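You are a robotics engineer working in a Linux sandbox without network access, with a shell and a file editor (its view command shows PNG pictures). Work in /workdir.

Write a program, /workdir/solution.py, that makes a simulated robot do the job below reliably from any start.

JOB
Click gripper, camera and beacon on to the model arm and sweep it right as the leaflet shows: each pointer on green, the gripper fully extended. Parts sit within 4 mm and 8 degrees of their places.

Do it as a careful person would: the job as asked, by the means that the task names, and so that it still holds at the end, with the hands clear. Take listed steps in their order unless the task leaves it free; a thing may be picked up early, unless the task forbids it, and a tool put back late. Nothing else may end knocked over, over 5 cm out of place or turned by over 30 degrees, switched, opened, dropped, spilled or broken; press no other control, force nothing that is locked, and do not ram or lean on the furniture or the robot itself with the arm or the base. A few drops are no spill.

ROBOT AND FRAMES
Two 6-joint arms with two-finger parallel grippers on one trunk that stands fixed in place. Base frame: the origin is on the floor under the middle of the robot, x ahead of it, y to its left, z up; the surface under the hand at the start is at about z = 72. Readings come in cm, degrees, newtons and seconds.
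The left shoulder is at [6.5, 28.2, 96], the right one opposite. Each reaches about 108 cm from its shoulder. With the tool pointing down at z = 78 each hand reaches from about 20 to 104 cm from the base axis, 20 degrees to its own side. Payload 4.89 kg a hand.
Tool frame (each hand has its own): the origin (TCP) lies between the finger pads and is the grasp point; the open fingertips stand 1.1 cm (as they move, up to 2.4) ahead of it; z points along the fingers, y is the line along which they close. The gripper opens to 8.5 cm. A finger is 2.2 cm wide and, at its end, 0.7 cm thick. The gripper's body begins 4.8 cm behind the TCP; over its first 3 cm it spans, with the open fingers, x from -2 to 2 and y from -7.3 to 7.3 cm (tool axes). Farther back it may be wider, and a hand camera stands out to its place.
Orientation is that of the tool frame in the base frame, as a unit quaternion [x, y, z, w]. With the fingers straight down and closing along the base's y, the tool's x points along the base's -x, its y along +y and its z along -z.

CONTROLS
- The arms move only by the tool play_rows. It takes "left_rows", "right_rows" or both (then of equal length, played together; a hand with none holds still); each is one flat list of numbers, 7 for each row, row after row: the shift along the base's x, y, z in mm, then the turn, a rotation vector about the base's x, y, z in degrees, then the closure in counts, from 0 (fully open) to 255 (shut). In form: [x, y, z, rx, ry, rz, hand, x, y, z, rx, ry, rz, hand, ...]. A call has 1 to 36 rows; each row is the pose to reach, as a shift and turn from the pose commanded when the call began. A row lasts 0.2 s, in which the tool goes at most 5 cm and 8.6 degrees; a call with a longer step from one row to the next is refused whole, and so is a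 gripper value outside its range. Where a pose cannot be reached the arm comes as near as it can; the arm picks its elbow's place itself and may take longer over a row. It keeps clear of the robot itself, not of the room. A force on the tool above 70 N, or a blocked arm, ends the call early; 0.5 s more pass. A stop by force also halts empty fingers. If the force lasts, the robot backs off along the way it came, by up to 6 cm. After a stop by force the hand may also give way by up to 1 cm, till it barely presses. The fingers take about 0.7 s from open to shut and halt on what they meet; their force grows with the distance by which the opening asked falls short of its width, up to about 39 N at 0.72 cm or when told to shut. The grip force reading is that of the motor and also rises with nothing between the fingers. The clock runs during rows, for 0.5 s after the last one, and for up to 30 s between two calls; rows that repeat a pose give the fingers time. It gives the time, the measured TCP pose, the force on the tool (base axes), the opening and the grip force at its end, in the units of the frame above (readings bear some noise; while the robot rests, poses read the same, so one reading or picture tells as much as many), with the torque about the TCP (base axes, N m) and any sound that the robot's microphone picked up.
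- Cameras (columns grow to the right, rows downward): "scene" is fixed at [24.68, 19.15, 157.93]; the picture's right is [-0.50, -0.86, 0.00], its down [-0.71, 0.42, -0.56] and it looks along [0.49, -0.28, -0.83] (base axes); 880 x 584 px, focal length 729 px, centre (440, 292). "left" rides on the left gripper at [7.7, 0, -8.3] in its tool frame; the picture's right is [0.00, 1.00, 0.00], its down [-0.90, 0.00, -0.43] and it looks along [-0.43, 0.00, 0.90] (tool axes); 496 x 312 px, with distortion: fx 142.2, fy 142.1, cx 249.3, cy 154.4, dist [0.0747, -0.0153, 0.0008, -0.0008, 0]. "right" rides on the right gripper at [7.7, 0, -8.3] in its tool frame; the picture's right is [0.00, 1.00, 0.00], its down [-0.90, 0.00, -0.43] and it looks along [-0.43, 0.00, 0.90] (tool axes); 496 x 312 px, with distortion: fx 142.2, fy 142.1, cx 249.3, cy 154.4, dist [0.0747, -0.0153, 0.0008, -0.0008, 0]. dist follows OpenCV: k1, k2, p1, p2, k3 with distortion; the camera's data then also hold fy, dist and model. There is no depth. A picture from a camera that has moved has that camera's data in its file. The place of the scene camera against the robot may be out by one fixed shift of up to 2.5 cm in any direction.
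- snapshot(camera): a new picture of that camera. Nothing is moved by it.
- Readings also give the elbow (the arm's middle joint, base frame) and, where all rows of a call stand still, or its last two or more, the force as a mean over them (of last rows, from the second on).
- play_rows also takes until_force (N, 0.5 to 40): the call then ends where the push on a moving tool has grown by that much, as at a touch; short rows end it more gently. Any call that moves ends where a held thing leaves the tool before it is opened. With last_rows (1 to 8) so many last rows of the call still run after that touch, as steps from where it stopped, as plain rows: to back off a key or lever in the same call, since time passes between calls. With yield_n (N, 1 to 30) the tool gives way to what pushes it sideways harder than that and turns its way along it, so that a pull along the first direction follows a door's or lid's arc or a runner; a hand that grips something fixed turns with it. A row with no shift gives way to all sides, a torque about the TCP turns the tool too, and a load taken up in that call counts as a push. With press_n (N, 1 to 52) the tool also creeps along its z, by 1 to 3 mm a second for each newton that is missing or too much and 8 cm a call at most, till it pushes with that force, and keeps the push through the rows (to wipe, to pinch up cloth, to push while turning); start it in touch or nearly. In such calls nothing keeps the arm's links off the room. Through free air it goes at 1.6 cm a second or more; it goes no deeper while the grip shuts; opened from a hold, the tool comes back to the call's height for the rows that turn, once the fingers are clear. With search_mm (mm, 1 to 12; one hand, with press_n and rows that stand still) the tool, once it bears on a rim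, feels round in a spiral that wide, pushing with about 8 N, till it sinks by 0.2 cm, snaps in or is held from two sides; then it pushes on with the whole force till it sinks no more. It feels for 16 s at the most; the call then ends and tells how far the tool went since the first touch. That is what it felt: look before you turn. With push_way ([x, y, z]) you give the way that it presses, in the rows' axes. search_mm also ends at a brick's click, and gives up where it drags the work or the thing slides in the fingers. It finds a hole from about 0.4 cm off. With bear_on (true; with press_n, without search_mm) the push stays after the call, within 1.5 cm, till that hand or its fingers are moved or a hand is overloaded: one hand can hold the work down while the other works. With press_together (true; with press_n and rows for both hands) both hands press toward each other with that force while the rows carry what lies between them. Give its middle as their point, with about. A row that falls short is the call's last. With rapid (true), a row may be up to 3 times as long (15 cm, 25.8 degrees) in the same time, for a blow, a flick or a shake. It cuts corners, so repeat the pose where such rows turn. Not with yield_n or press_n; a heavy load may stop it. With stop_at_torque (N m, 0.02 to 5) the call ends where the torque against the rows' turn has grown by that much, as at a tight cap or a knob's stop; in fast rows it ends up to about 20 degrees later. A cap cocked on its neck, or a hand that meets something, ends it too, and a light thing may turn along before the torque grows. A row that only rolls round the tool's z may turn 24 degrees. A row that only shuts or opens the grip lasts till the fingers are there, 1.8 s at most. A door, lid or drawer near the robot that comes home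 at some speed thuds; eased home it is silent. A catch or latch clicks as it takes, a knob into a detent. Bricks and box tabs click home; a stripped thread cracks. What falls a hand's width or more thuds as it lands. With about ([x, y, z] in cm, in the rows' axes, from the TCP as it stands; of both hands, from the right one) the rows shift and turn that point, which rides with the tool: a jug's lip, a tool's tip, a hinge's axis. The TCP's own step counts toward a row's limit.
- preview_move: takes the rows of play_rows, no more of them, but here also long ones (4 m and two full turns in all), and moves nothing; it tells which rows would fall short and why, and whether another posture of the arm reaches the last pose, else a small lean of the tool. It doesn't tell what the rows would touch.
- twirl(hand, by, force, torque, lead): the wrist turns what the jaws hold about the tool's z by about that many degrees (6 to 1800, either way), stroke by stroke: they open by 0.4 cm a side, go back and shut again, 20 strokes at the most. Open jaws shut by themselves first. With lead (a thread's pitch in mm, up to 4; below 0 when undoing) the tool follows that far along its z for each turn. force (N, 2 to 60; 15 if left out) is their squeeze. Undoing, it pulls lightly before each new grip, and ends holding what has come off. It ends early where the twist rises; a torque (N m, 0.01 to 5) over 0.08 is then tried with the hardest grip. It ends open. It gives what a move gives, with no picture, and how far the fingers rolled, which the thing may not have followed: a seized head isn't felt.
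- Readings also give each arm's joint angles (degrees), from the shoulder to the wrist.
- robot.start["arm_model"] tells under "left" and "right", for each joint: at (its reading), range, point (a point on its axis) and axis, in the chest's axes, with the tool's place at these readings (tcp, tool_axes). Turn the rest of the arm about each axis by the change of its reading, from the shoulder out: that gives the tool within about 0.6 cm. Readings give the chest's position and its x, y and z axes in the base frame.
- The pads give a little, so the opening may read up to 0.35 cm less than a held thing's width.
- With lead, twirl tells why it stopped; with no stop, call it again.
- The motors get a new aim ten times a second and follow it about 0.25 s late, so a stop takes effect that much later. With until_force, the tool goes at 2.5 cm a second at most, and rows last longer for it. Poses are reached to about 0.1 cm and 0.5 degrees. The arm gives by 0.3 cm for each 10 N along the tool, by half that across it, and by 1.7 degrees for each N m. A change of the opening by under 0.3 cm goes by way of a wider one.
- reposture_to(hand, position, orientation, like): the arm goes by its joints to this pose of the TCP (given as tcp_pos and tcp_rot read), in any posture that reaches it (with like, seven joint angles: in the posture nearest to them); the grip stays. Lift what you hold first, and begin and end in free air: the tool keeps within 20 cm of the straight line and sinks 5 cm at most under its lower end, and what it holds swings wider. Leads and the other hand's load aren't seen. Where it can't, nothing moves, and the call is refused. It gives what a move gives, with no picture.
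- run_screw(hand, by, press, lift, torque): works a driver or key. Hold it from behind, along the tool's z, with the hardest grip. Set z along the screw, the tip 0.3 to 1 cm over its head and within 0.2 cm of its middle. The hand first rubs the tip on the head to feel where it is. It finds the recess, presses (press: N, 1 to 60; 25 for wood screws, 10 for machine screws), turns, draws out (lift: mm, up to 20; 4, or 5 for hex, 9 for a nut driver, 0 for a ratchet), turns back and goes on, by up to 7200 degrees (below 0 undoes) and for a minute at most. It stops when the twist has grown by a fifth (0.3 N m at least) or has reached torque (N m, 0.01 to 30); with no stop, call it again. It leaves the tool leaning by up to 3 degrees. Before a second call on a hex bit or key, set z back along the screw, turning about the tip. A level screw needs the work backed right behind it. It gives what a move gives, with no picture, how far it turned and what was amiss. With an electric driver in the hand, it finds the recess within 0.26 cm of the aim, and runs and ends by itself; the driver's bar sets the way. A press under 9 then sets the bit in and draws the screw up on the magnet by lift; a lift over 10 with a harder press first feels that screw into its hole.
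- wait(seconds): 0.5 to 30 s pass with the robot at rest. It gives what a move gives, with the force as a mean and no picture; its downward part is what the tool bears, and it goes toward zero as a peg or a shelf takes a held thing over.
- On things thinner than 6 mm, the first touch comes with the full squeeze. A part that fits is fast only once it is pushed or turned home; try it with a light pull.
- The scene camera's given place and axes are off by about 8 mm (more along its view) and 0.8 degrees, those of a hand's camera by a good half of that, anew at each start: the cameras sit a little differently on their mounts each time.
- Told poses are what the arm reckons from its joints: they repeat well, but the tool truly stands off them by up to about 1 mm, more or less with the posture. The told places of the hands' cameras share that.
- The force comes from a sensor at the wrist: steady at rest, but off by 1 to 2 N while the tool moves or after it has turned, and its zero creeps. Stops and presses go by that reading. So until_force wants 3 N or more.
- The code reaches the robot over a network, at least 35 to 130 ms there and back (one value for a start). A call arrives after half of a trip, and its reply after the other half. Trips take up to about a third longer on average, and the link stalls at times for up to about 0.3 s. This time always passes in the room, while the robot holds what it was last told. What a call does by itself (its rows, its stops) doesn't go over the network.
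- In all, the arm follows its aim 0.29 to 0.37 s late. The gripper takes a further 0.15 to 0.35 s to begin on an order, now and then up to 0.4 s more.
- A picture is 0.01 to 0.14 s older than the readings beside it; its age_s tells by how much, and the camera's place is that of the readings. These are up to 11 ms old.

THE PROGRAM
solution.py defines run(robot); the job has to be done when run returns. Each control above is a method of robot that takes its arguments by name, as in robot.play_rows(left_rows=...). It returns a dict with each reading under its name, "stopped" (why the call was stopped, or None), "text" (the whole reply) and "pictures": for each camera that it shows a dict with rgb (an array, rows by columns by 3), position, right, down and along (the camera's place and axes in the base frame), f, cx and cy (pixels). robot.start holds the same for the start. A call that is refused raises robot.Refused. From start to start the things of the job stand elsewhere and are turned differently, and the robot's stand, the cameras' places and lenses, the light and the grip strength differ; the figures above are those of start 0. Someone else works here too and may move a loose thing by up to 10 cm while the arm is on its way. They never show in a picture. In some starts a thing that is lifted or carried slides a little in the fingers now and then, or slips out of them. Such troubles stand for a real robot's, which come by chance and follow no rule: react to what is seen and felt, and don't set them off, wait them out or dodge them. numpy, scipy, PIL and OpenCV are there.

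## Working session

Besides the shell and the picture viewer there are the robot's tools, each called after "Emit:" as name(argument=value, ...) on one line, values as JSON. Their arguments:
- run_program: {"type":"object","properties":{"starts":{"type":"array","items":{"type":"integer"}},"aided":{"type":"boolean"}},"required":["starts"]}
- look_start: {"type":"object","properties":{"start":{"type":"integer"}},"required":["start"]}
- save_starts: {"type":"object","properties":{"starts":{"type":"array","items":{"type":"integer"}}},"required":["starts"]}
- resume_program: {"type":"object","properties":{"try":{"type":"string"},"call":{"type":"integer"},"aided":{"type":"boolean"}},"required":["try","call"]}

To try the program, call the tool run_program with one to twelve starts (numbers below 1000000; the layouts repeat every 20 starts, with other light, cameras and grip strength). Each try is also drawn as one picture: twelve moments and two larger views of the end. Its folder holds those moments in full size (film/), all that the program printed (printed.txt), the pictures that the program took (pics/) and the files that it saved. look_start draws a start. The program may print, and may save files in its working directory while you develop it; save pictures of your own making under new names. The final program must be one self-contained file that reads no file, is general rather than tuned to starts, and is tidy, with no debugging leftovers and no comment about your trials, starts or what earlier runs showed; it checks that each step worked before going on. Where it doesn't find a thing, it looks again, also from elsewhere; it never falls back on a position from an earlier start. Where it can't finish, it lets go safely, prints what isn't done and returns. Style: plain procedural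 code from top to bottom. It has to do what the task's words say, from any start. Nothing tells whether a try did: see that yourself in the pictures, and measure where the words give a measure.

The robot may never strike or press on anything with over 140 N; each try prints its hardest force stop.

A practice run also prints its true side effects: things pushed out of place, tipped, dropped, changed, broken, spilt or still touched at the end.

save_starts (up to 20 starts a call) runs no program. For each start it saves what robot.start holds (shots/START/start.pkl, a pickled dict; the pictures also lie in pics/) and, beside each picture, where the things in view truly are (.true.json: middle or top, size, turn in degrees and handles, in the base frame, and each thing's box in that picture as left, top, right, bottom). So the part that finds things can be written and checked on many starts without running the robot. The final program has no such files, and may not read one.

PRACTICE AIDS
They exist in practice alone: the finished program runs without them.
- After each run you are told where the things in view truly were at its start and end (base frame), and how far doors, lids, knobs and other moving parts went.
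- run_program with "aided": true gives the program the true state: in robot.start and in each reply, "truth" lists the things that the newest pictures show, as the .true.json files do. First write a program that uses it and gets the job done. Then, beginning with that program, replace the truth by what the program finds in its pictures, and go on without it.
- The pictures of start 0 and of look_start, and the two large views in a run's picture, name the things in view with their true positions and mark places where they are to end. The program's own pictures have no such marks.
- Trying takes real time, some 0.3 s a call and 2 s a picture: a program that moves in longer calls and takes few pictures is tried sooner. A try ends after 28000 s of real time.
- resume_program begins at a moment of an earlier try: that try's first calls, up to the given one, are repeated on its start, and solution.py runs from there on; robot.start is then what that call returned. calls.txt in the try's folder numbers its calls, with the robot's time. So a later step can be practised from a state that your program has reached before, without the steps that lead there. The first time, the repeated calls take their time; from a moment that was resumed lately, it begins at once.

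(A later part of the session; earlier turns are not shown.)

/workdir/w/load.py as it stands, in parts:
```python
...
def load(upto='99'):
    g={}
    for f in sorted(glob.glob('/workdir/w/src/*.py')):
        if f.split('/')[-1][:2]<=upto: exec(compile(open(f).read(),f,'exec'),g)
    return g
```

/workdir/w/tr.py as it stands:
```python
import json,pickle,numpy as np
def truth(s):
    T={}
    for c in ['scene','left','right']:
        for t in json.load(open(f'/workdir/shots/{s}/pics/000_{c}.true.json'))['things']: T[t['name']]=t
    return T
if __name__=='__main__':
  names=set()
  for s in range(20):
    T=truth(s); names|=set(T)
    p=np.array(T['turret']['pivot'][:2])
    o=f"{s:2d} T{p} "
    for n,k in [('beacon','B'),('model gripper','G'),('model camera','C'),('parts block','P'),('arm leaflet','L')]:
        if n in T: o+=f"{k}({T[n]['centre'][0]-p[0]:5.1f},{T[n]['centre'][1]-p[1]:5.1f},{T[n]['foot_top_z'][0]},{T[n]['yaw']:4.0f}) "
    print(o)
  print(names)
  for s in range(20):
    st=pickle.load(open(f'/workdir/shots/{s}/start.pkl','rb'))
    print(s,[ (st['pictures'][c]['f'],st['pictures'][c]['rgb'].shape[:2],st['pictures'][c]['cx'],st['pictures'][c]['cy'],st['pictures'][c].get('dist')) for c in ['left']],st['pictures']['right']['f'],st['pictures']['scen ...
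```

```bash
cd /workdir/w; python tr.py; python - <<'E'
import pickle,json
st=pickle.load(open('/workdir/shots/0/start.pkl','rb'))
print(st.keys()); print(st['arm_model']); 
print({k:v for k,v in st['pictures']['left'].items() if k!='rgb'})
from tr import truth
for k,v in truth(0).items(): print(v)
E
cat calib2.py | head -60; cat calib3.py | head -60; cat mont.py
```

```text
 0 T[ 72.5 -13.7] B(-10.8, 28.0,72.0, -30) G(-10.0, 16.8,72.0, -49) C(  5.1, 18.9,72.0, 107) P(  2.1, 16.6,72.0, -75) L( 24.4, 23.5,72.0, -75) 
 1 T[67.5  1.3] B(  8.6, 20.3,72.0,  85) G( -4.2, 11.6,72.0,  27) C(  3.7, 24.7,72.0, -16) P( -4.0, 26.0,72.0, -90) 
 2 T[77.5 -3.7] B( -1.4, 21.4,72.0,-165) G(  5.9, 14.1,72.0,  97) C(-12.7, 14.3,72.0,  53) P(-14.8, 20.8,72.0, -87) 
 3 T[ 72.5 -13.7] B(  4.8, 28.9,72.0,-132) G( -9.6, 13.4,72.0,   5) C(  1.8, 23.9,72.0,-150) P( -4.0, 26.0,72.0, -90) L( 24.1, 24.4,72.0, -73) 
 4 T[ 72.5 -13.7] B( -2.2, 33.3,72.2,-115) G( -3.8, 13.0,72.0,  49) C(  2.5, 21.1,72.0, -88) P( -3.5, 30.6,72.0,-115) 
 5 T[77.5 -3.7] B(-11.2, 30.0,72.0,  91) G(-16.4, -0.3,72.0,  44) C( -2.3, 11.6,72.0, -95) P( -4.0, 26.0,72.0, -90) 
 6 T[77.5 -3.7] B( 14.3, 25.3,72.0,  26) G(-12.0, 11.5,72.0,-165) C( -5.0, 30.1,72.0, 145) P( -9.0, 30.5,72.0,-103) 
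 7 T[ 67.5 -18.7] B( 11.1, 31.0,72.0, 128) G(  3.8, 10.1,72.0,-149) C(  0.3, 27.2,72.0,  66) P( -4.0, 26.0,72.0, -90) 
 8 T[72.5 -8.7] B( -5.9, 38.9,72.0, 115) G(-12.4,  5.2,72.0,-148) C( -9.2, 27.4,72.0,  44) P( -4.0, 26.0,72.0, -90) L( 25.0, 24.3,72.0,-102) 
 9 T[ 72.5 -13.7] B( 11.6, 22.5,72.0,  59) G( -9.7, 15.4,72.0, -14) C(  2.6, 21.4,72.0, 153) P( -4.0, 26.0,72.0, -90) L( 30.7, 25.3,72.0, -84) 
10 T[77.5 -3.7] B( -8.5, 34.7,72.0,  -3) G( -2.1, 11.4,72.0,-113) C(  3.2, 18.7,72.0, 124) P( -4.0, 26.0,72.0, -90) L( 30.1, 26.7,72.0, -80) 
11 T[ 72.5 -18.7] B(  3.7, 38.4,72.0,-144) G(-16.5,  2.7,72.0,  -1) C( -5.1, 17.2,72.0, 104) P( -2.9, 23.6,72.0, -82) 
12 T[72.5  1.3] B(-12.2, 29.9,72.0, 144) G(-16.0, 17.9,72.0,-156) C(-11.2, 22.8,72.0,-157) P( -4.0, 26.0,72.0, -90) 
13 T[77.5  1.3] B(  5.6, 27.9,72.0, -36) G(-16.9,  0.9,72.0,  97) C(  1.0, 18.6,72.0, -79) P( -4.0, 26.0,72.0, -90) 
14 T[72.5 -3.7] B(-19.0, 25.6,72.0,  48) G(-12.6, 13.3,72.0,-139) C(  0.5, 16.9,72.0, -20) P(  0.1, 23.0,72.0,-121) 
15 T[ 67.5 -13.7] B(  4.5, 27.7,72.0, -20) G(-19.6, -2.4,72.0, 157) C( -8.9, 16.2,72.0,  13) P( -4.0, 26.0,72.0, -90) L( 23.9, 26.7,72.0, -75) 
16 T[77.5 -3.7] B( -1.0, 27.4,72.0,-138) G(-14.3, 11.3,72.0,  41) C(-12.3, 28.6,72.0,-174) P(-15.4, 26.9,72.0, -58) 
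17 T[ 72.5 -13.7] B( -1.8, 29.6,71.6, -42) G(  0.9, 12.5,72.0,-118) C(  2.1, 17.4,72.0,  99) P( -8.3, 21.8,72.0, -91) 
18 T[72.5 -3.7] B( -2.2, 32.3,72.0,  47) G(-11.2, 15.9,72.0,-154) C(  8.7, 18.5,72.0,   3) P(  4.8, 17.5,72.0,-109) L( 22.9, 21.1,72.0, -91) 
19 T[ 77.5 -23.7] B(  3.4, 38.0,72.0, 143) G(-18.2,  6.9,72.0,  69) C(  0.3, 18.9,72.0, 165) P( -4.0, 26.0,72.0, -90) 
{'turret', 'arm leaflet', 'forearm', 'beacon', 'parts block', 'upper arm', 'model camera', 'wrist', 'slide', 'model gripper'}
0 [(142.2, (312, 496), 249.3, 154.4, array([ 0.0747, -0.0153,  0.0008, -0.0008,  0.    ]))] 142.2 (584, 880) [-7.7   0.02  8.31] [ 0.43 -0.   -0.9 ] [0.0, 1.0, 0.0, 0.0]
1 [(142.2, (312, 496), 249.3, 154.4, array([ 0.0747, -0.0153,  0.0008, -0.0008,  0.    ]))] 142.2 (584, 880) [-7.66  0.02  8.31] [ 0.43  0.   -0.9 ] [0.0, 1.0, 0.0, -0.001]
2 [(142.2, (312, 496), 249.3, 154.4, array([ 0.0747, -0.0153,  0.0008, -0.0008,  0.    ]))] 142.2 (584, 880) [-7.72  0.04  8.3 ] [ 0.43 -0.   -0.9 ] [0.0, 1.0, 0.0, 0.001]
3 [(142.2, (312, 496), 249.3, 154.4, array([ 0.0747, -0.0153,  0.0008, -0.0008,  0.    ]))] 142.2 (584, 880) [-7.71 -0.04  8.33] [ 0.43  0.   -0.9 ] [0.0, 1.0, 0.001, 0.0]
4 [(142.2, (312, 496), 249.3, 154.4, array([ 0.0747, -0.0153,  0.0008, -0.0008,  0.    ]))] 142.2 (584, 880) [-7.65 -0.01  8.31] [ 0.43  0.   -0.9 ] [-0.001, 1.0, -0.001, 0.0]
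5 [(142.2, (312, 496), 249.3, 154.4, array([ 0.0747, -0.0153,  0.0008, -0.0008,  0.    ]))] 142.2 (584, 880) [-7.7  -0.02  8.29] [ 0.43 -0.   -0.9 ] [0.001, 1.0, -0.001, 0.001]
6 [(142.2, (312, 496), 249.3, 154.4, array([ 0.0747, -0.0153,  0.0008, -0.0008,  0.    ]))] 142.2 (584, 880) [-7.67 -0.03  8.3 ] [ 0.43 -0.   -0.9 ] [0.0, 1.0, 0.0, 0.0]
7 [(142.2, (312, 496), 249.3, 154.4, array([ 0.0747, -0.0153,  0.0008, -0.0008,  0.    ]))] 142.2 (584, 880) [-7.7  -0.02  8.3 ] [ 0.43  0.   -0.9 ] [0.0, 1.0, 0.0, 0.001]
8 [(142.2, (312, 496), 249.3, 154.4, array([ 0.0747, -0.0153,  0.0008, -0.0008,  0.    ]))] 142.2 (584, 880) [-7.76 -0.01  8.31] [ 0.43 -0.   -0.9 ] [0.0, 1.0, 0.0, 0.0]
9 [(142.2, (312, 496), 249.3, 154.4, array([ 0.0747, -0.0153,  0.0008, -0.0008,  0.    ]))] 142.2 (584, 880) [-7.65 -0.01  8.33] [ 0.43 -0.   -0.9 ] [0.0, 1.0, 0.0, 0.0]
10 [(142.2, (312, 496), 249.3, 154.4, array([ 0.0747, -0.0153,  0.0008, -0.0008,  0.    ]))] 142.2 (584, 880) [-7.73 -0.02  8.32] [ 0.43 -0.   -0.9 ] [0.0, 1.0, 0.0, 0.0]
11 [(142.2, (312, 496), 249.3, 154.4, array([ 0.0747, -0.0153,  0.0008, -0.0008,  0.    ]))] 142.2 (584, 880) [-7.7  -0.04  8.31] [ 0.43  0.   -0.9 ] [0.0, 1.0, 0.0, 0.0]
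12 [(142.2, (312, 496), 249.3, 154.4, array([ 0.0747, -0.0153,  0.0008, -0.0008,  0.    ]))] 142.2 (584, 880) [-7.72  0.    8.34] [ 0.43 -0.   -0.9 ] [0.0, 1.0, 0.0, 0.0]
13 [(142.2, (312, 496), 249.3, 154.4, array([ 0.0747, -0.0153,  0.0008, -0.0008,  0.    ]))] 142.2 (584, 880) [-7.63 -0.03  8.31] [ 0.43  0.   -0.9 ] [0.0, 1.0, 0.0, -0.001]
14 [(142.2, (312, 496), 249.3, 154.4, array([ 0.0747, -0.0153,  0.0008, -0.0008,  0.    ]))] 142.2 (584, 880) [-7.65 -0.03  8.32] [ 0.43 -0.   -0.9 ] [0.0, 1.0, 0.0, 0.0]
15 [(142.2, (312, 496), 249.3, 154.4, array([ 0.0747, -0.0153,  0.0008, -0.0008,  0.    ]))] 142.2 (584, 880) [-7.63  0.03  8.33] [ 0.43 -0.   -0.9 ] [0.0, 1.0, 0.0, -0.001]
16 [(142.2, (312, 496), 249.3, 154.4, array([ 0.0747, -0.0153,  0.0008, -0.0008,  0.    ]))] 142.2 (584, 880) [-7.71 -0.02  8.29] [ 0.43  0.   -0.9 ] [0.0, 1.0, 0.0, 0.0]
17 [(142.2, (312, 496), 249.3, 154.4, array([ 0.0747, -0.0153,  0.0008, -0.0008,  0.    ]))] 142.2 (584, 880) [-7.69 -0.01  8.33] [ 0.43 -0.   -0.9 ] [0.0, 1.0, 0.0, 0.0]
18 [(142.2, (312, 496), 249.3, 154.4, array([ 0.0747, -0.0153,  0.0008, -0.0008,  0.    ]))] 142.2 (584, 880) [-7.67 -0.01  8.3 ] [ 0.43  0.   -0.9 ] [0.0, 1.0, 0.0, 0.0]
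19 [(142.2, (312, 496), 249.3, 154.4, array([ 0.0747, -0.0153,  0.0008, -0.0008,  0.    ]))] 142.2 (584, 880) [-7.7   0.05  8.35] [ 0.43  0.   -0.9 ] [0.0, 1.0, 0.0, 0.0]
dict_keys(['stopped', 'text', 't', 'left_tcp_pos', 'left_tcp_rot', 'left_ft_force', 'left_moment', 'left_opening', 'left_finger_force', 'left_joint angles', 'left_elbow', 'right_tcp_pos', 'right_tcp_rot', 'right_ft_force', 'right_moment', 'right_opening', 'right_finger_force', 'right_joint angles', 'right_elbow', 'chest position', 'chest axes', 'pictures', 'arm_model'])
{'left': {'at': [-2.17, 15.47, 0.0, 96.4, 111.86, 89.97, -2.16], 'range': [[-170.0, 170.0], [-95.0, 112.0], [0.0, 0.0], [2.0, 164.0], [-66.0, 273.0], [-170.0, 170.0], [-175.0, 175.0]], 'point': [[6.0, 42.0, 0.0], [6.52, 28.21, 0.0], [6.52, 28.21, 0.0], [17.36, 41.73, 40.96], [53.71, 43.11, 26.36], [54.19, 30.41, 26.36], [64.18, 30.79, 16.36]], 'axis': [[0.0, 0.0, -1.0], [-0.0378, 0.9993, 0.0], [0.0, 0.0, 0.0], [-0.0378, 0.9993, 0.0], [0.0378, -0.9993, 0.0], [0.9993, 0.0378, 0.0], [0.0, 0.0006, 1.0]], 'slides': [False, False, False, False, False, False, False], 'tcp': [64.18, 30.78, 2.16], 'tool_axes': [[-1.0, -0.0001, 0.0], [-0.0001, 1.0, -0.0006], [0.0, -0.0006, -1.0]]}, 'right': {'at': [8.46, 11.5, 0.0, 95.29, 106.9, 90.05, 8.4], 'range': [[-170.0, 170.0], [-95.0, 112.0], [0.0, 0.0], [2.0, 164.0], [-66.0, 273.0], [-170.0, 170.0], [-175.0, 175.0]], 'point': [[6.0, -42.0, 0.0], [3.97, -28.35, 0.0], [3.97, -28.35, 0.0], [14.28, -40.06, 41.65], [51.4, -34.54, 30.32], [49.53, -21.98, 30.32], [59.44, -20.51, 20.34]], 'axis': [[0.0, 0.0, 1.0], [-0.1472, 0.9891, 0.0], [0.0, 0.0, 0.0], [-0.1472, 0.9891, 0.0], [0.1472, -0.9891, 0.0], [-0.9891, -0.1472, -0.0019], [0.002, -0.0005, -1.0]], 'slides': [False, False, False, False, False, False, False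], 'tcp': [59.47, -20.52, 6.14], 'tool_axes': [[-1.0, -0.0011, -0.002], [-0.0011, 1.0, -0.0005], [0.002, -0.0005, -1.0]]}}
{'position': array([ 56.48,  30.8 , 106.47]), 'right': array([ 2.e-04,  1.e+00, -7.e-04]), 'down': array([9.026e-01, 1.000e-04, 4.305e-01]), 'along': array([ 4.305e-01, -7.000e-04, -9.026e-01]), 'f': 142.2, 'cx': 249.3, 'cy': 154.4, 'fy': 142.1, 'dist': array([ 0.0747, -0.0153,  0.0008, -0.0008,  0.    ]), 'model': 'radial', 'age_s': 0.127}
{'name': 'beacon', 'centre': [61.7, 14.3, 73.9], 'size': [2.3, 2.3, 3.8], 'yaw': -30.0, 'tilt': 0, 'foot_top_z': [72.0, 75.8], 'box': [383, 120, 404, 132]}
{'name': 'model gripper', 'centre': [62.5, 3.1, 74.2], 'size': [2.2, 3.0, 4.4], 'yaw': -49.0, 'tilt': 0, 'foot_top_z': [72.0, 76.4], 'box': [334, 122, 355, 138]}
{'name': 'model camera', 'centre': [77.6, 5.2, 73.9], 'size': [2.2, 2.0, 3.8], 'yaw': 107.0, 'tilt': 0, 'foot_top_z': [72.0, 75.8], 'box': [331, 174, 344, 186]}
{'name': 'turret', 'centre': [72.5, -13.7, 81.0], 'moves': 'turns', 'axis': [0.0, 0.0, 1.0], 'pivot': [72.5, -13.7, 78.0], 'now': -45.0, 'shut_open': [-45.0, 0.0], 'box': [266, 164, 292, 195]}
{'name': 'upper arm', 'centre': [77.8, -8.4, 82.5], 'moves': 'turns', 'axis': [0.71, -0.71, 0.0], 'pivot': [72.5, -13.7, 82.5], 'now': -90.0, 'shut_open': [-90.0, 45.0], 'box': [271, 174, 307, 216]}
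{'name': 'slide', 'centre': [85.2, -1.0, 86.9], 'moves': 'slides', 'axis': [0.0, 0.0, 1.0], 'now': -0.0, 'shut_open': [0.0, 3.0]}
{'name': 'forearm', 'centre': [84.0, -2.2, 82.5], 'moves': 'turns', 'axis': [0.71, -0.71, 0.0], 'pivot': [79.2, -7.0, 82.5], 'now': -0.0, 'shut_open': [0.0, 110.0], 'box': [299, 203, 310, 215]}
{'name': 'wrist', 'centre': [85.8, -0.4, 84.7], 'moves': 'turns', 'axis': [0.71, -0.71, 0.0], 'pivot': [85.2, -1.0, 82.5], 'now': 90.0, 'shut_open': [-30.0, 90.0]}
{'name': 'parts block', 'centre': [74.6, 2.9, 72.6], 'size': [11.0, 5.0, 1.2], 'yaw': -75.0, 'tilt': 0, 'foot_top_z': [72.0, 73.2], 'box': [308, 156, 348, 179]}
{'name': 'arm leaflet', 'centre': [96.9, 9.8, 85.3], 'size': [42.0, 19.3, 26.5], 'yaw': -75.0, 'tilt': 0, 'foot_top_z': [72.0, 98.5], 'box': [272, 187, 508, 314]}
from calib import *
Dm,Pm=pickle.load(open('D.pkl','rb')); MM=model(Dm)
def parts(D):
    g=SimpleNamespace(**D)
    gr=[block('black',g.gb,g.gb,(0,g.gz0)),block('black',g.gx,g.gy,(g.gz0,g.gz1),.14)]
    for s in(1,-1):
        gr+=[block('white',g.fx,tuple(sorted((s*g.fy0,s*g.fy1))),(g.gz1-.1,g.fz),.07),block('black',g.px,tuple(sorted((s*g.py,s*g.fy0))),(g.pz0,g.pz1))]
    ca=[block('black',g.cp,g.cp,(0,g.cz0)),block('yellow',g.cx,g.cy,(g.cz0,g.cz1),.14),post('black',g.lw,(g.cz1,g.lz))]
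    be=[post('black',g.bp,(0,g.bz0)),post('black',g.bw,(g.bz0,g.bz1)),dome('orange',g.dw,(g.bz1,g.dz))]
    return [gr,ca,be]
D0=dict(gb=2.2,gz0=1.,gx=2.2,gy=3.,gz1=2.2,fx=1.,fy0=1.,fy1=1.4,fz=4.4,px=.9,py=.9,pz0=3.4,pz1=4.3,cp=1.,cz0=.6,cx=2.2,cy=2.,cz1=2.8,lw=1.4,lz=3.8,bp=1.3,bz0=.9,bw=2.3,bz1=1.5,dw=2.1,dz=3.8)
V=shots('010_start9')+shots('003_start9',[0,5,10,15])
N=['model gripper','model camera','beacon']
P0={k:v for k,v in Pm.items()}
for v in V:
    v.others=list(zip(frames(v.T,v.j),MM)); v.ids=[str(n)+str(v.TT[n]['centre'])+str(v.TT[n]['yaw']) for n in N]
    for i in v.ids: P0.update({i+c:0. for c in'UVW'})
def pose(P,v): return [frame(np.array(v.TT[n]['centre'][:2]+[72])+[P[i+'U'],P[i+'V'],P[v.key+'Z']],Z*(v.TT[n]['yaw']+P[i+'W'])) for n,i in zip(N,v.ids)]
sig=lambda n: (.1 if n[-1] in'UV' else .5 if n[-1]=='W' else .003) if n in P0 else .2
(D,P),S=calibrate(V,parts,D0,pose,P0,sig,[4,3,2,2,1.5])
print(' '.join(f'{k}={v:.2f}({S[k]:.2f})' for k,v in D.items()),[round(v,2) for k,v in P.items() if k[-1] in'UVW'])
ims=[]
for i,c in [(8,(335,130)),(9,(370,45)),(9,(460,135)),(18,(250,70)),(20,(250,185)),(21,(240,120))]:
    im=overlay(V[i],*V[i].last,k=6); x,y=min(max(c[0]-50,0),396),max(c[1]-50,0); ims.append(im[y*6:(y+100)*6,x*6:(x+100)*6])
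mont(ims,'b.png',cols=3)
from calib import *
Dm,Pm=pickle.load(open('D.pkl','rb'))
V=shots('004_start9',[5,7,9,11])+shots('003_start9',[10,16])
ims=[]
def tipz(w): return 1.1+.93*(np.sqrt(5.715**2-(w/2-.5)**2)-4.31)
for v in V:
    C=inv(v.camera@frame([Pm[v.key+c] for c in'xyz'],[Pm[v.key+c] for c in'abc']))@v.tool; w=v.opening; t=tipz(w); print(w,t,inv(C).round(3)[:3,3])
    so=[]
    for s in(1,-1):
        so.append(block('black',2.2,tuple(sorted((s*w/2,s*(w/2+.7)))),(t-3.75,t)))
        so.append(solid('black',[(x,s*y,z) for x in(-1.95,1.95) for y,z in[(w/2+.25,t-4.2),(w/2+1.3,t-4.2),(1.9,-8),(.7,-8)]]))
        so.append(solid('black',[(x,s*y,z) for x in(-1.35,1.35) for y,z in[(w/2+.7,t-3.9),(w/2+3.1,t-4.3),(w/2+3.1,t-5.6),(w/2+.7,t-5.6)]]))
    so.append(block('black',6,7.5,(-12,-6.3)))
    so=placed([(C,so)]); k=4
    im=np.clip(255*(v.image/1.3).clip(0,1)**.5,0,255).astype(np.uint8); im=cv2.resize(im,None,fx=k,fy=k,interpolation=cv2.INTER_CUBIC)
    for s in so:
        for a in s.points:
            for b in s.points:
                P=np.linspace(a,b,40); 
                if (np.abs(P[20]@s.planes[:,:3].T+s.planes[:,3])<1e-3).sum()>=2:
                    for q in pixels_of(v,P[P[:,2]>.5]): cv2.circle(im,tuple(int(c*k) for c in np.clip(q,-99,999)),0,(255,255,0),-1)
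    ims.append(im[150*k:,80*k:330*k])
mont(ims,'b.png',cols=2)
import sys
from PIL import Image
def mont(files,out,cols=3,crop=None,scale=1):
    ims=[Image.open(f).convert('RGB') if isinstance(f,str) else Image.fromarray(f) for f in files]
    if crop: ims=[i.crop(crop) for i in ims]
    ims=[i.resize((int(i.width*scale),int(i.height*scale)),Image.BICUBIC) for i in ims]
    w=max(i.width for i in ims);h=max(i.height for i in ims)
    W=Image.new('RGB',(w*cols,h*((len(ims)+cols-1)//cols)))
    for k,i in enumerate(ims): W.paste(i,((k%cols)*w,(k//cols)*h))
    W.save(out)
```

View /workdir/start0/pics/000_scene.png

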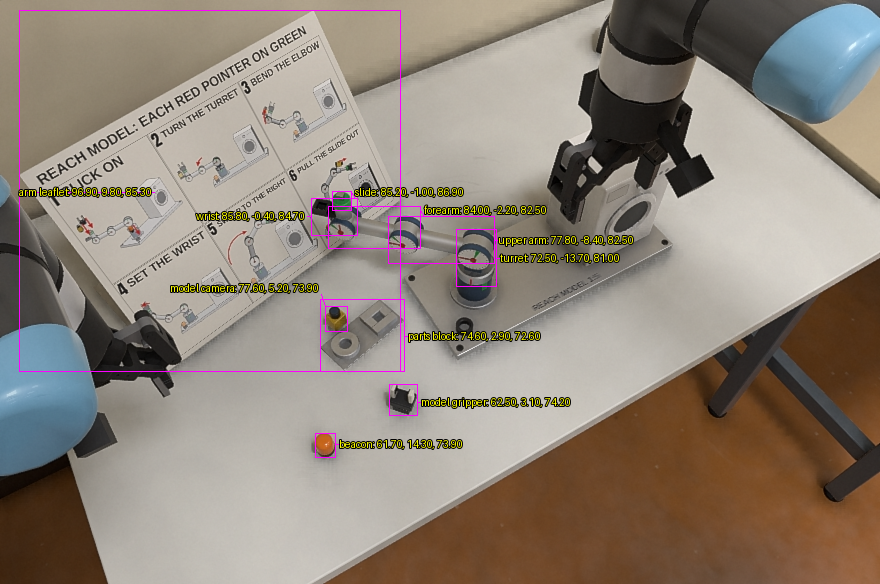

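View /workdir/w/leaf0.png

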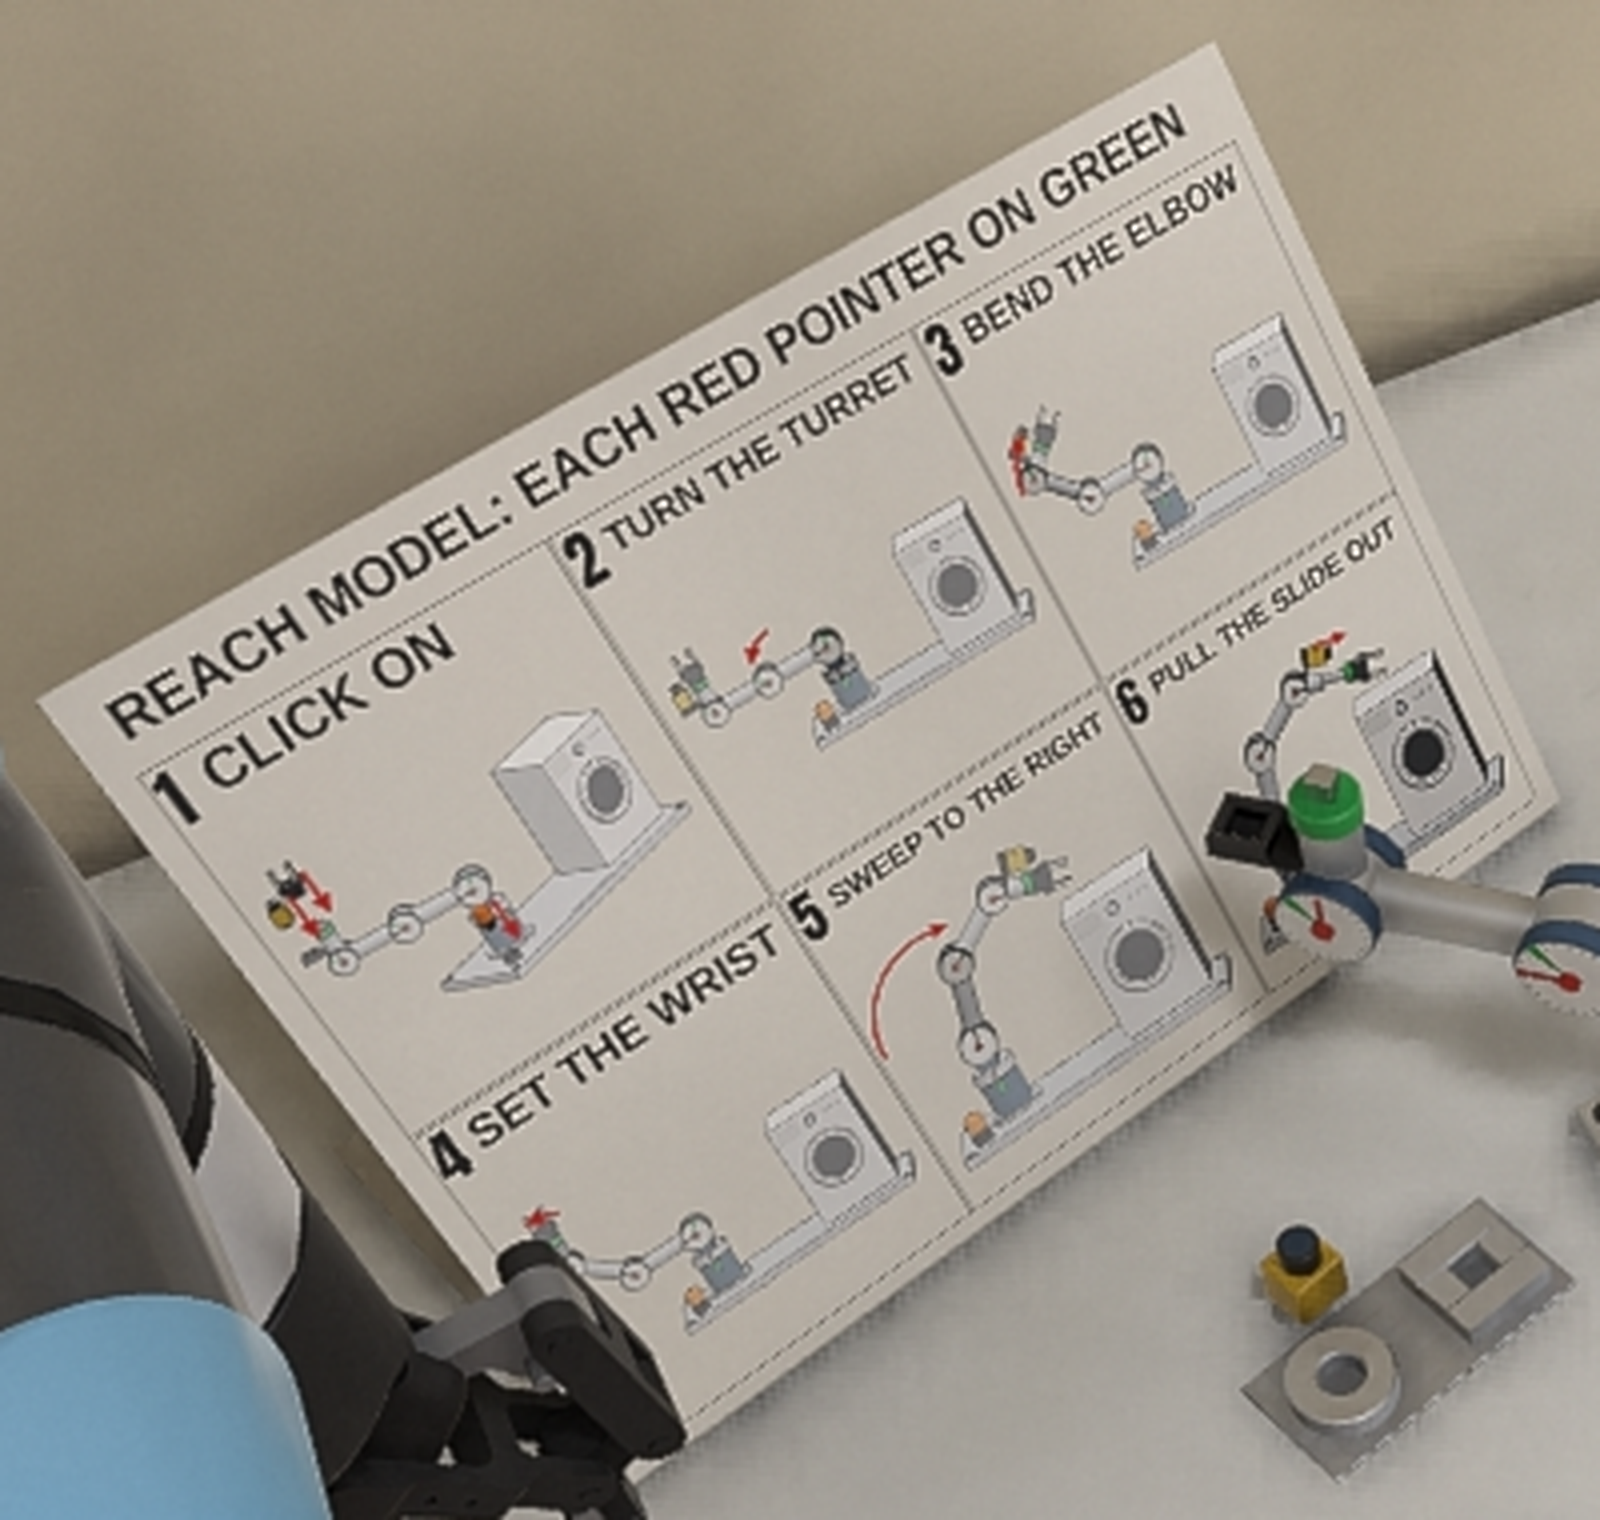

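```bash
cd /workdir; grep -h -E "heard|left the|stop=[^N]" runs/*/printed.txt | cut -c1-330 | head -14; python - <<'E'
import pickle,numpy as np,scipy,cv2,sys
print(np.__version__,scipy.__version__,cv2.__version__,sys.version)
for s in range(20):
    st=pickle.load(open(f'/workdir/shots/{s}/start.pkl','rb'))
    print(s,st['left_tcp_pos'],st['right_tcp_pos'],st['chest position'],st['arm_model']['left']['point'][0],np.abs(np.array(st['chest axes'])-np.eye(3)).max())
E
grep -h "^grip" runs/*/printed.txt | grep -o "op=.*gf=[0-9.]*" | head -30 | tr '\n' ' '
```

```text
go left t=118.0 p=[75.11  7.71 76.36] dp=[0.01 0.01 0.01] dr=[-0.2 -0.2 -0.1] F=[-0.5, 1.5, 1.8] M=[-0.19, -0.07, 0.04] op=0.0 gf=20.3 stop=stopped in row 11 (left hand): the held thing left the tool; the commanded pose is now the measured one {'stopped in row 11 (left hand)': 'the held thing left the tool; the commanded pose is
dz=-0.1 left t=28.7 p=[79.85 14.41 90.17] dp=[-0.04  0.04  0.15] dr=[-0.3  0.2  0. ] F=[-1.3, 0.1, 6.7] M=[0.16, -0.01, 0.09] op=3.0 gf=33.9 stop=None {'heard': 'snap'}
dz=-0.3 left t=67.4 p=[82.22 16.11 87.78] dp=[0.02 0.11 0.18] dr=[0.1 0.1 0.3] F=[2.2, 0.7, 1.2] M=[0.21, -0.12, -0.02] op=2.2 gf=34.3 stop=None {'heard': 'snap'}
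go left t=99.5 p=[57.66 14.97 87.69] dp=[-2.64 -0.03  5.19] dr=[ 0.3  0.3 -0.2] F=[-4.4, -6.4, 1.5] M=[0.04, 0.14, 0.82] op=4.52 gf=0.0 stop=stopped in row 5 (left hand): the arm was blocked (forearm on something outside); the commanded pose is now the measured one {'the left forearm leant on something, up to 80 N': '', 'hardest
go left t=101.3 p=[57.92 14.84 87.85] dp=[-8.38 -0.16  5.35] dr=[ 0.4  0.5 -0.3] F=[-4.1, -6.1, 1.7] M=[0.06, 0.17, 0.79] op=4.52 gf=0.0 stop=stopped in row 3 (left hand): the arm was blocked (forearm on something outside); the commanded pose is now the measured one {'the left forearm leant on something, up to 61 N': '', 'hardes
go left t=137.7 p=[56.83  8.21 87.51] dp=[0.53 2.01 2.01] dr=[17.  -0.1  0.3] F=[-5.9, -5.5, 2.7] M=[0.01, 0.32, 0.71] op=4.52 gf=0.1 stop=stopped in row 13 (left hand): the arm was blocked; the commanded pose is now the measured one {'the left forearm leant on something, up to 22 N': '', 'hardest press of base, trunk or arm so 
go left t=139.4 p=[56.09  8.2  88.42] dp=[-7.21  2.    5.92] dr=[16.3 -0.1  0.3] F=[-5.9, -5.7, 3.1] M=[0.04, 0.37, 0.74] op=4.52 gf=0.1 stop=stopped in row 2 (left hand): the arm was blocked (forearm on something outside); the commanded pose is now the measured one {'the left forearm leant on something, up to 58 N': '', 'hardes
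go left t=141.2 p=[56.56  7.89 88.83] dp=[-9.74  1.69  6.33] dr=[14.8 -0.2  0.3] F=[-5.4, -5.6, 2.6] M=[0.03, 0.33, 0.73] op=4.52 gf=0.1 stop=stopped in row 3 (left hand): the arm was blocked (forearm on something outside); the commanded pose is now the measured one {'the left forearm leant on something, up to 66 N': '', 'hardes
arc 105 left t=154.2 p=[56.2  -5.69 89.89] dp=[-0.36  0.83  2.66] dr=[-9.1 -0.3 -0.1] F=[-9.1, 1.1, 9.4] M=[-0.02, 1.31, -0.2] op=1.31 gf=0.1 stop=stopped in row 4 (left hand): the arm was blocked (forearm on something outside); the commanded pose is now the measured one {'the left forearm leant on something, up to 59 N': '', 'h
grip left t=163.5 p=[ 65.02 -15.67  94.09] dp=[-1.28 -0.1   0.05] dr=[ 0.4  2.9 -0.3] F=[-7.4, -4.1, 5.1] M=[0.09, 0.41, 0.57] op=2.53 gf=0.1 stop=stopped in row 1 (left hand): the force on the tool passed its limit at 70 N (the readings are from after the stop); the commanded pose is now the measured one {'hardest press of base
pull 1 left t=167.6 p=[ 64.93 -16.37  94.17] dp=[-1.37  0.17  0.39] dr=[ 1.3  2.3 -0.6] F=[-9.4, -4.1, 8.5] M=[0.15, 0.65, 0.67] op=2.83 gf=0.0 stop=stopped in row 2 (left hand): the force on the tool passed its limit at 70 N (the readings are from after the stop); the commanded pose is now the measured one {'hardest press of ba
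pull 2 left t=168.7 p=[ 65.45 -17.18  94.18] dp=[-0.85  0.32  0.66] dr=[-0.1  1.9 -0.9] F=[-10.5, -2.0, 10.2] M=[0.2, 0.66, 0.66] op=2.03 gf=0.1 stop=stopped in row 2 (left hand): the force on the tool passed its limit at 70 N (the readings are from after the stop); the commanded pose is now the measured one {'hardest press of b
poke 0.4 left t=21.1 p=[80.17 14.74 91.05] dp=[0.02 0.05 1.23] dr=[-0.1 -0.   0.1] F=[0.5, 0.0, 1.5] M=[-0.01, 0.08, -0.01] op=3.0 gf=34.5 stop=stopped in row 8 (left hand): the force on the tool changed by as much as was asked; the commanded pose now lies on the row's line, as far along as the tool got {'stopped in row 8 (left 
poke 0.3 left t=25.4 p=[80.04 14.58 90.99] dp=[-0.04 -0.04  1.17] dr=[ 0.  -0.1  0. ] F=[-0.6, 0.3, 0.6] M=[-0.11, 0.0, 0.0] op=3.0 gf=33.6 stop=stopped in row 8 (left hand): the force on the tool changed by as much as was asked; the commanded pose now lies on the row's line, as far along as the tool got {'stopped in row 8 (left
2.3.5 1.16.1 4.12.0 3.13.15 (main, Aug  5 2026, 12:25:43) [GCC 15.3.0]
0 [64.18, 30.78, 98.16] [59.45, -20.5, 102.14] [-0.01, 0.02, 96.01] [6.0, 42.0, 0.0] 0.0
1 [51.34, 39.71, 102.84] [67.85, -13.11, 98.54] [-0.0, -0.01, 96.01] [6.0, 42.0, 0.0] 0.0
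2 [58.64, 33.96, 108.5] [68.11, -19.95, 101.28] [0.0, -0.01, 96.01] [6.0, 42.0, 0.0] 0.0
3 [67.67, 27.57, 99.25] [67.21, -26.61, 99.23] [-0.01, -0.01, 96.0] [6.0, 42.0, 0.0] 0.0
4 [56.58, 20.27, 107.96] [50.91, -23.38, 107.91] [-0.02, 0.0, 96.01] [6.0, 42.0, 0.0] 0.0
5 [60.76, 27.76, 108.61] [53.63, -16.03, 98.74] [-0.01, -0.0, 96.01] [6.0, 42.0, 0.0] 0.0
6 [53.61, 36.45, 100.23] [55.01, -10.77, 107.5] [-0.02, 0.02, 96.0] [6.0, 42.0, 0.0] 0.0
7 [59.66, 19.88, 106.99] [55.82, -33.99, 101.75] [-0.02, 0.0, 96.01] [6.0, 42.0, 0.0] 0.0
8 [67.72, 28.61, 100.5] [54.39, -13.51, 105.18] [0.01, -0.01, 96.02] [6.0, 42.0, 0.0] 0.0
9 [70.79, 30.76, 100.55] [57.52, -27.45, 105.12] [0.0, 0.01, 96.0] [6.0, 42.0, 0.0] 0.0
10 [70.17, 38.9, 98.3] [54.68, -12.42, 101.8] [0.01, 0.0, 96.0] [6.0, 42.0, 0.0] 0.0
11 [54.75, 12.02, 102.69] [63.17, -28.03, 104.68] [0.01, -0.01, 96.0] [6.0, 42.0, 0.0] 0.0
12 [46.23, 43.15, 100.85] [55.62, -6.82, 108.21] [-0.01, 0.0, 95.99] [6.0, 42.0, 0.0] 0.0
13 [50.15, 35.48, 104.52] [52.89, -18.58, 107.92] [-0.0, -0.0, 95.99] [6.0, 42.0, 0.0] 0.0
14 [54.53, 28.34, 101.78] [58.66, -14.49, 102.48] [0.01, -0.0, 95.99] [6.0, 42.0, 0.0] 0.0
15 [67.56, 23.5, 99.51] [62.94, -29.14, 105.73] [-0.01, 0.0, 95.98] [6.0, 42.0, 0.0] 0.0
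16 [55.18, 32.2, 107.9] [54.71, -12.2, 101.98] [0.0, -0.01, 96.0] [6.0, 42.0, 0.0] 0.0
17 [58.04, 28.76, 102.84] [66.29, -37.55, 100.31] [0.02, -0.0, 96.01] [6.0, 42.0, 0.0] 0.0
18 [62.9, 30.79, 100.46] [57.05, -16.3, 100.02] [-0.01, -0.02, 96.01] [6.0, 42.0, 0.0] 0.0
19 [54.46, 13.22, 100.73] [56.04, -37.16, 100.69] [0.01, 0.01, 96.01] [6.0, 42.0, 0.0] 0.0
op=2.21 gf=24.5 op=5.21 gf=0.0 op=1.99 gf=24.3 op=5.21 gf=0.1 op=2.25 gf=25.1 op=5.17 gf=0.1 op=5.25 gf=0.0 op=2.83 gf=0.1 op=0.0 gf=18.8 op=8.48 gf=0.1 op=0.0 gf=18.3 op=5.21 gf=0.0 op=0.0 gf=17.4 op=5.17 gf=0.0 op=0.0 gf=20.4 op=5.21 gf=0.0 op=2.21 gf=24.2 op=5.21 gf=0.0 op=1.99 gf=24.6 op=5.25 gf=0.1 op=2.12 gf=24.6 op=5.21 gf=0.0 op=3.0 gf=33.6 op=4.16 gf=0.0 op=2.2 gf=33.4 op=4.2 gf=0.0 op=2.28 gf=28.3 op=4.52 gf=0.0 op=1.31 gf=0.2 op=4.52 gf=0.0 
```

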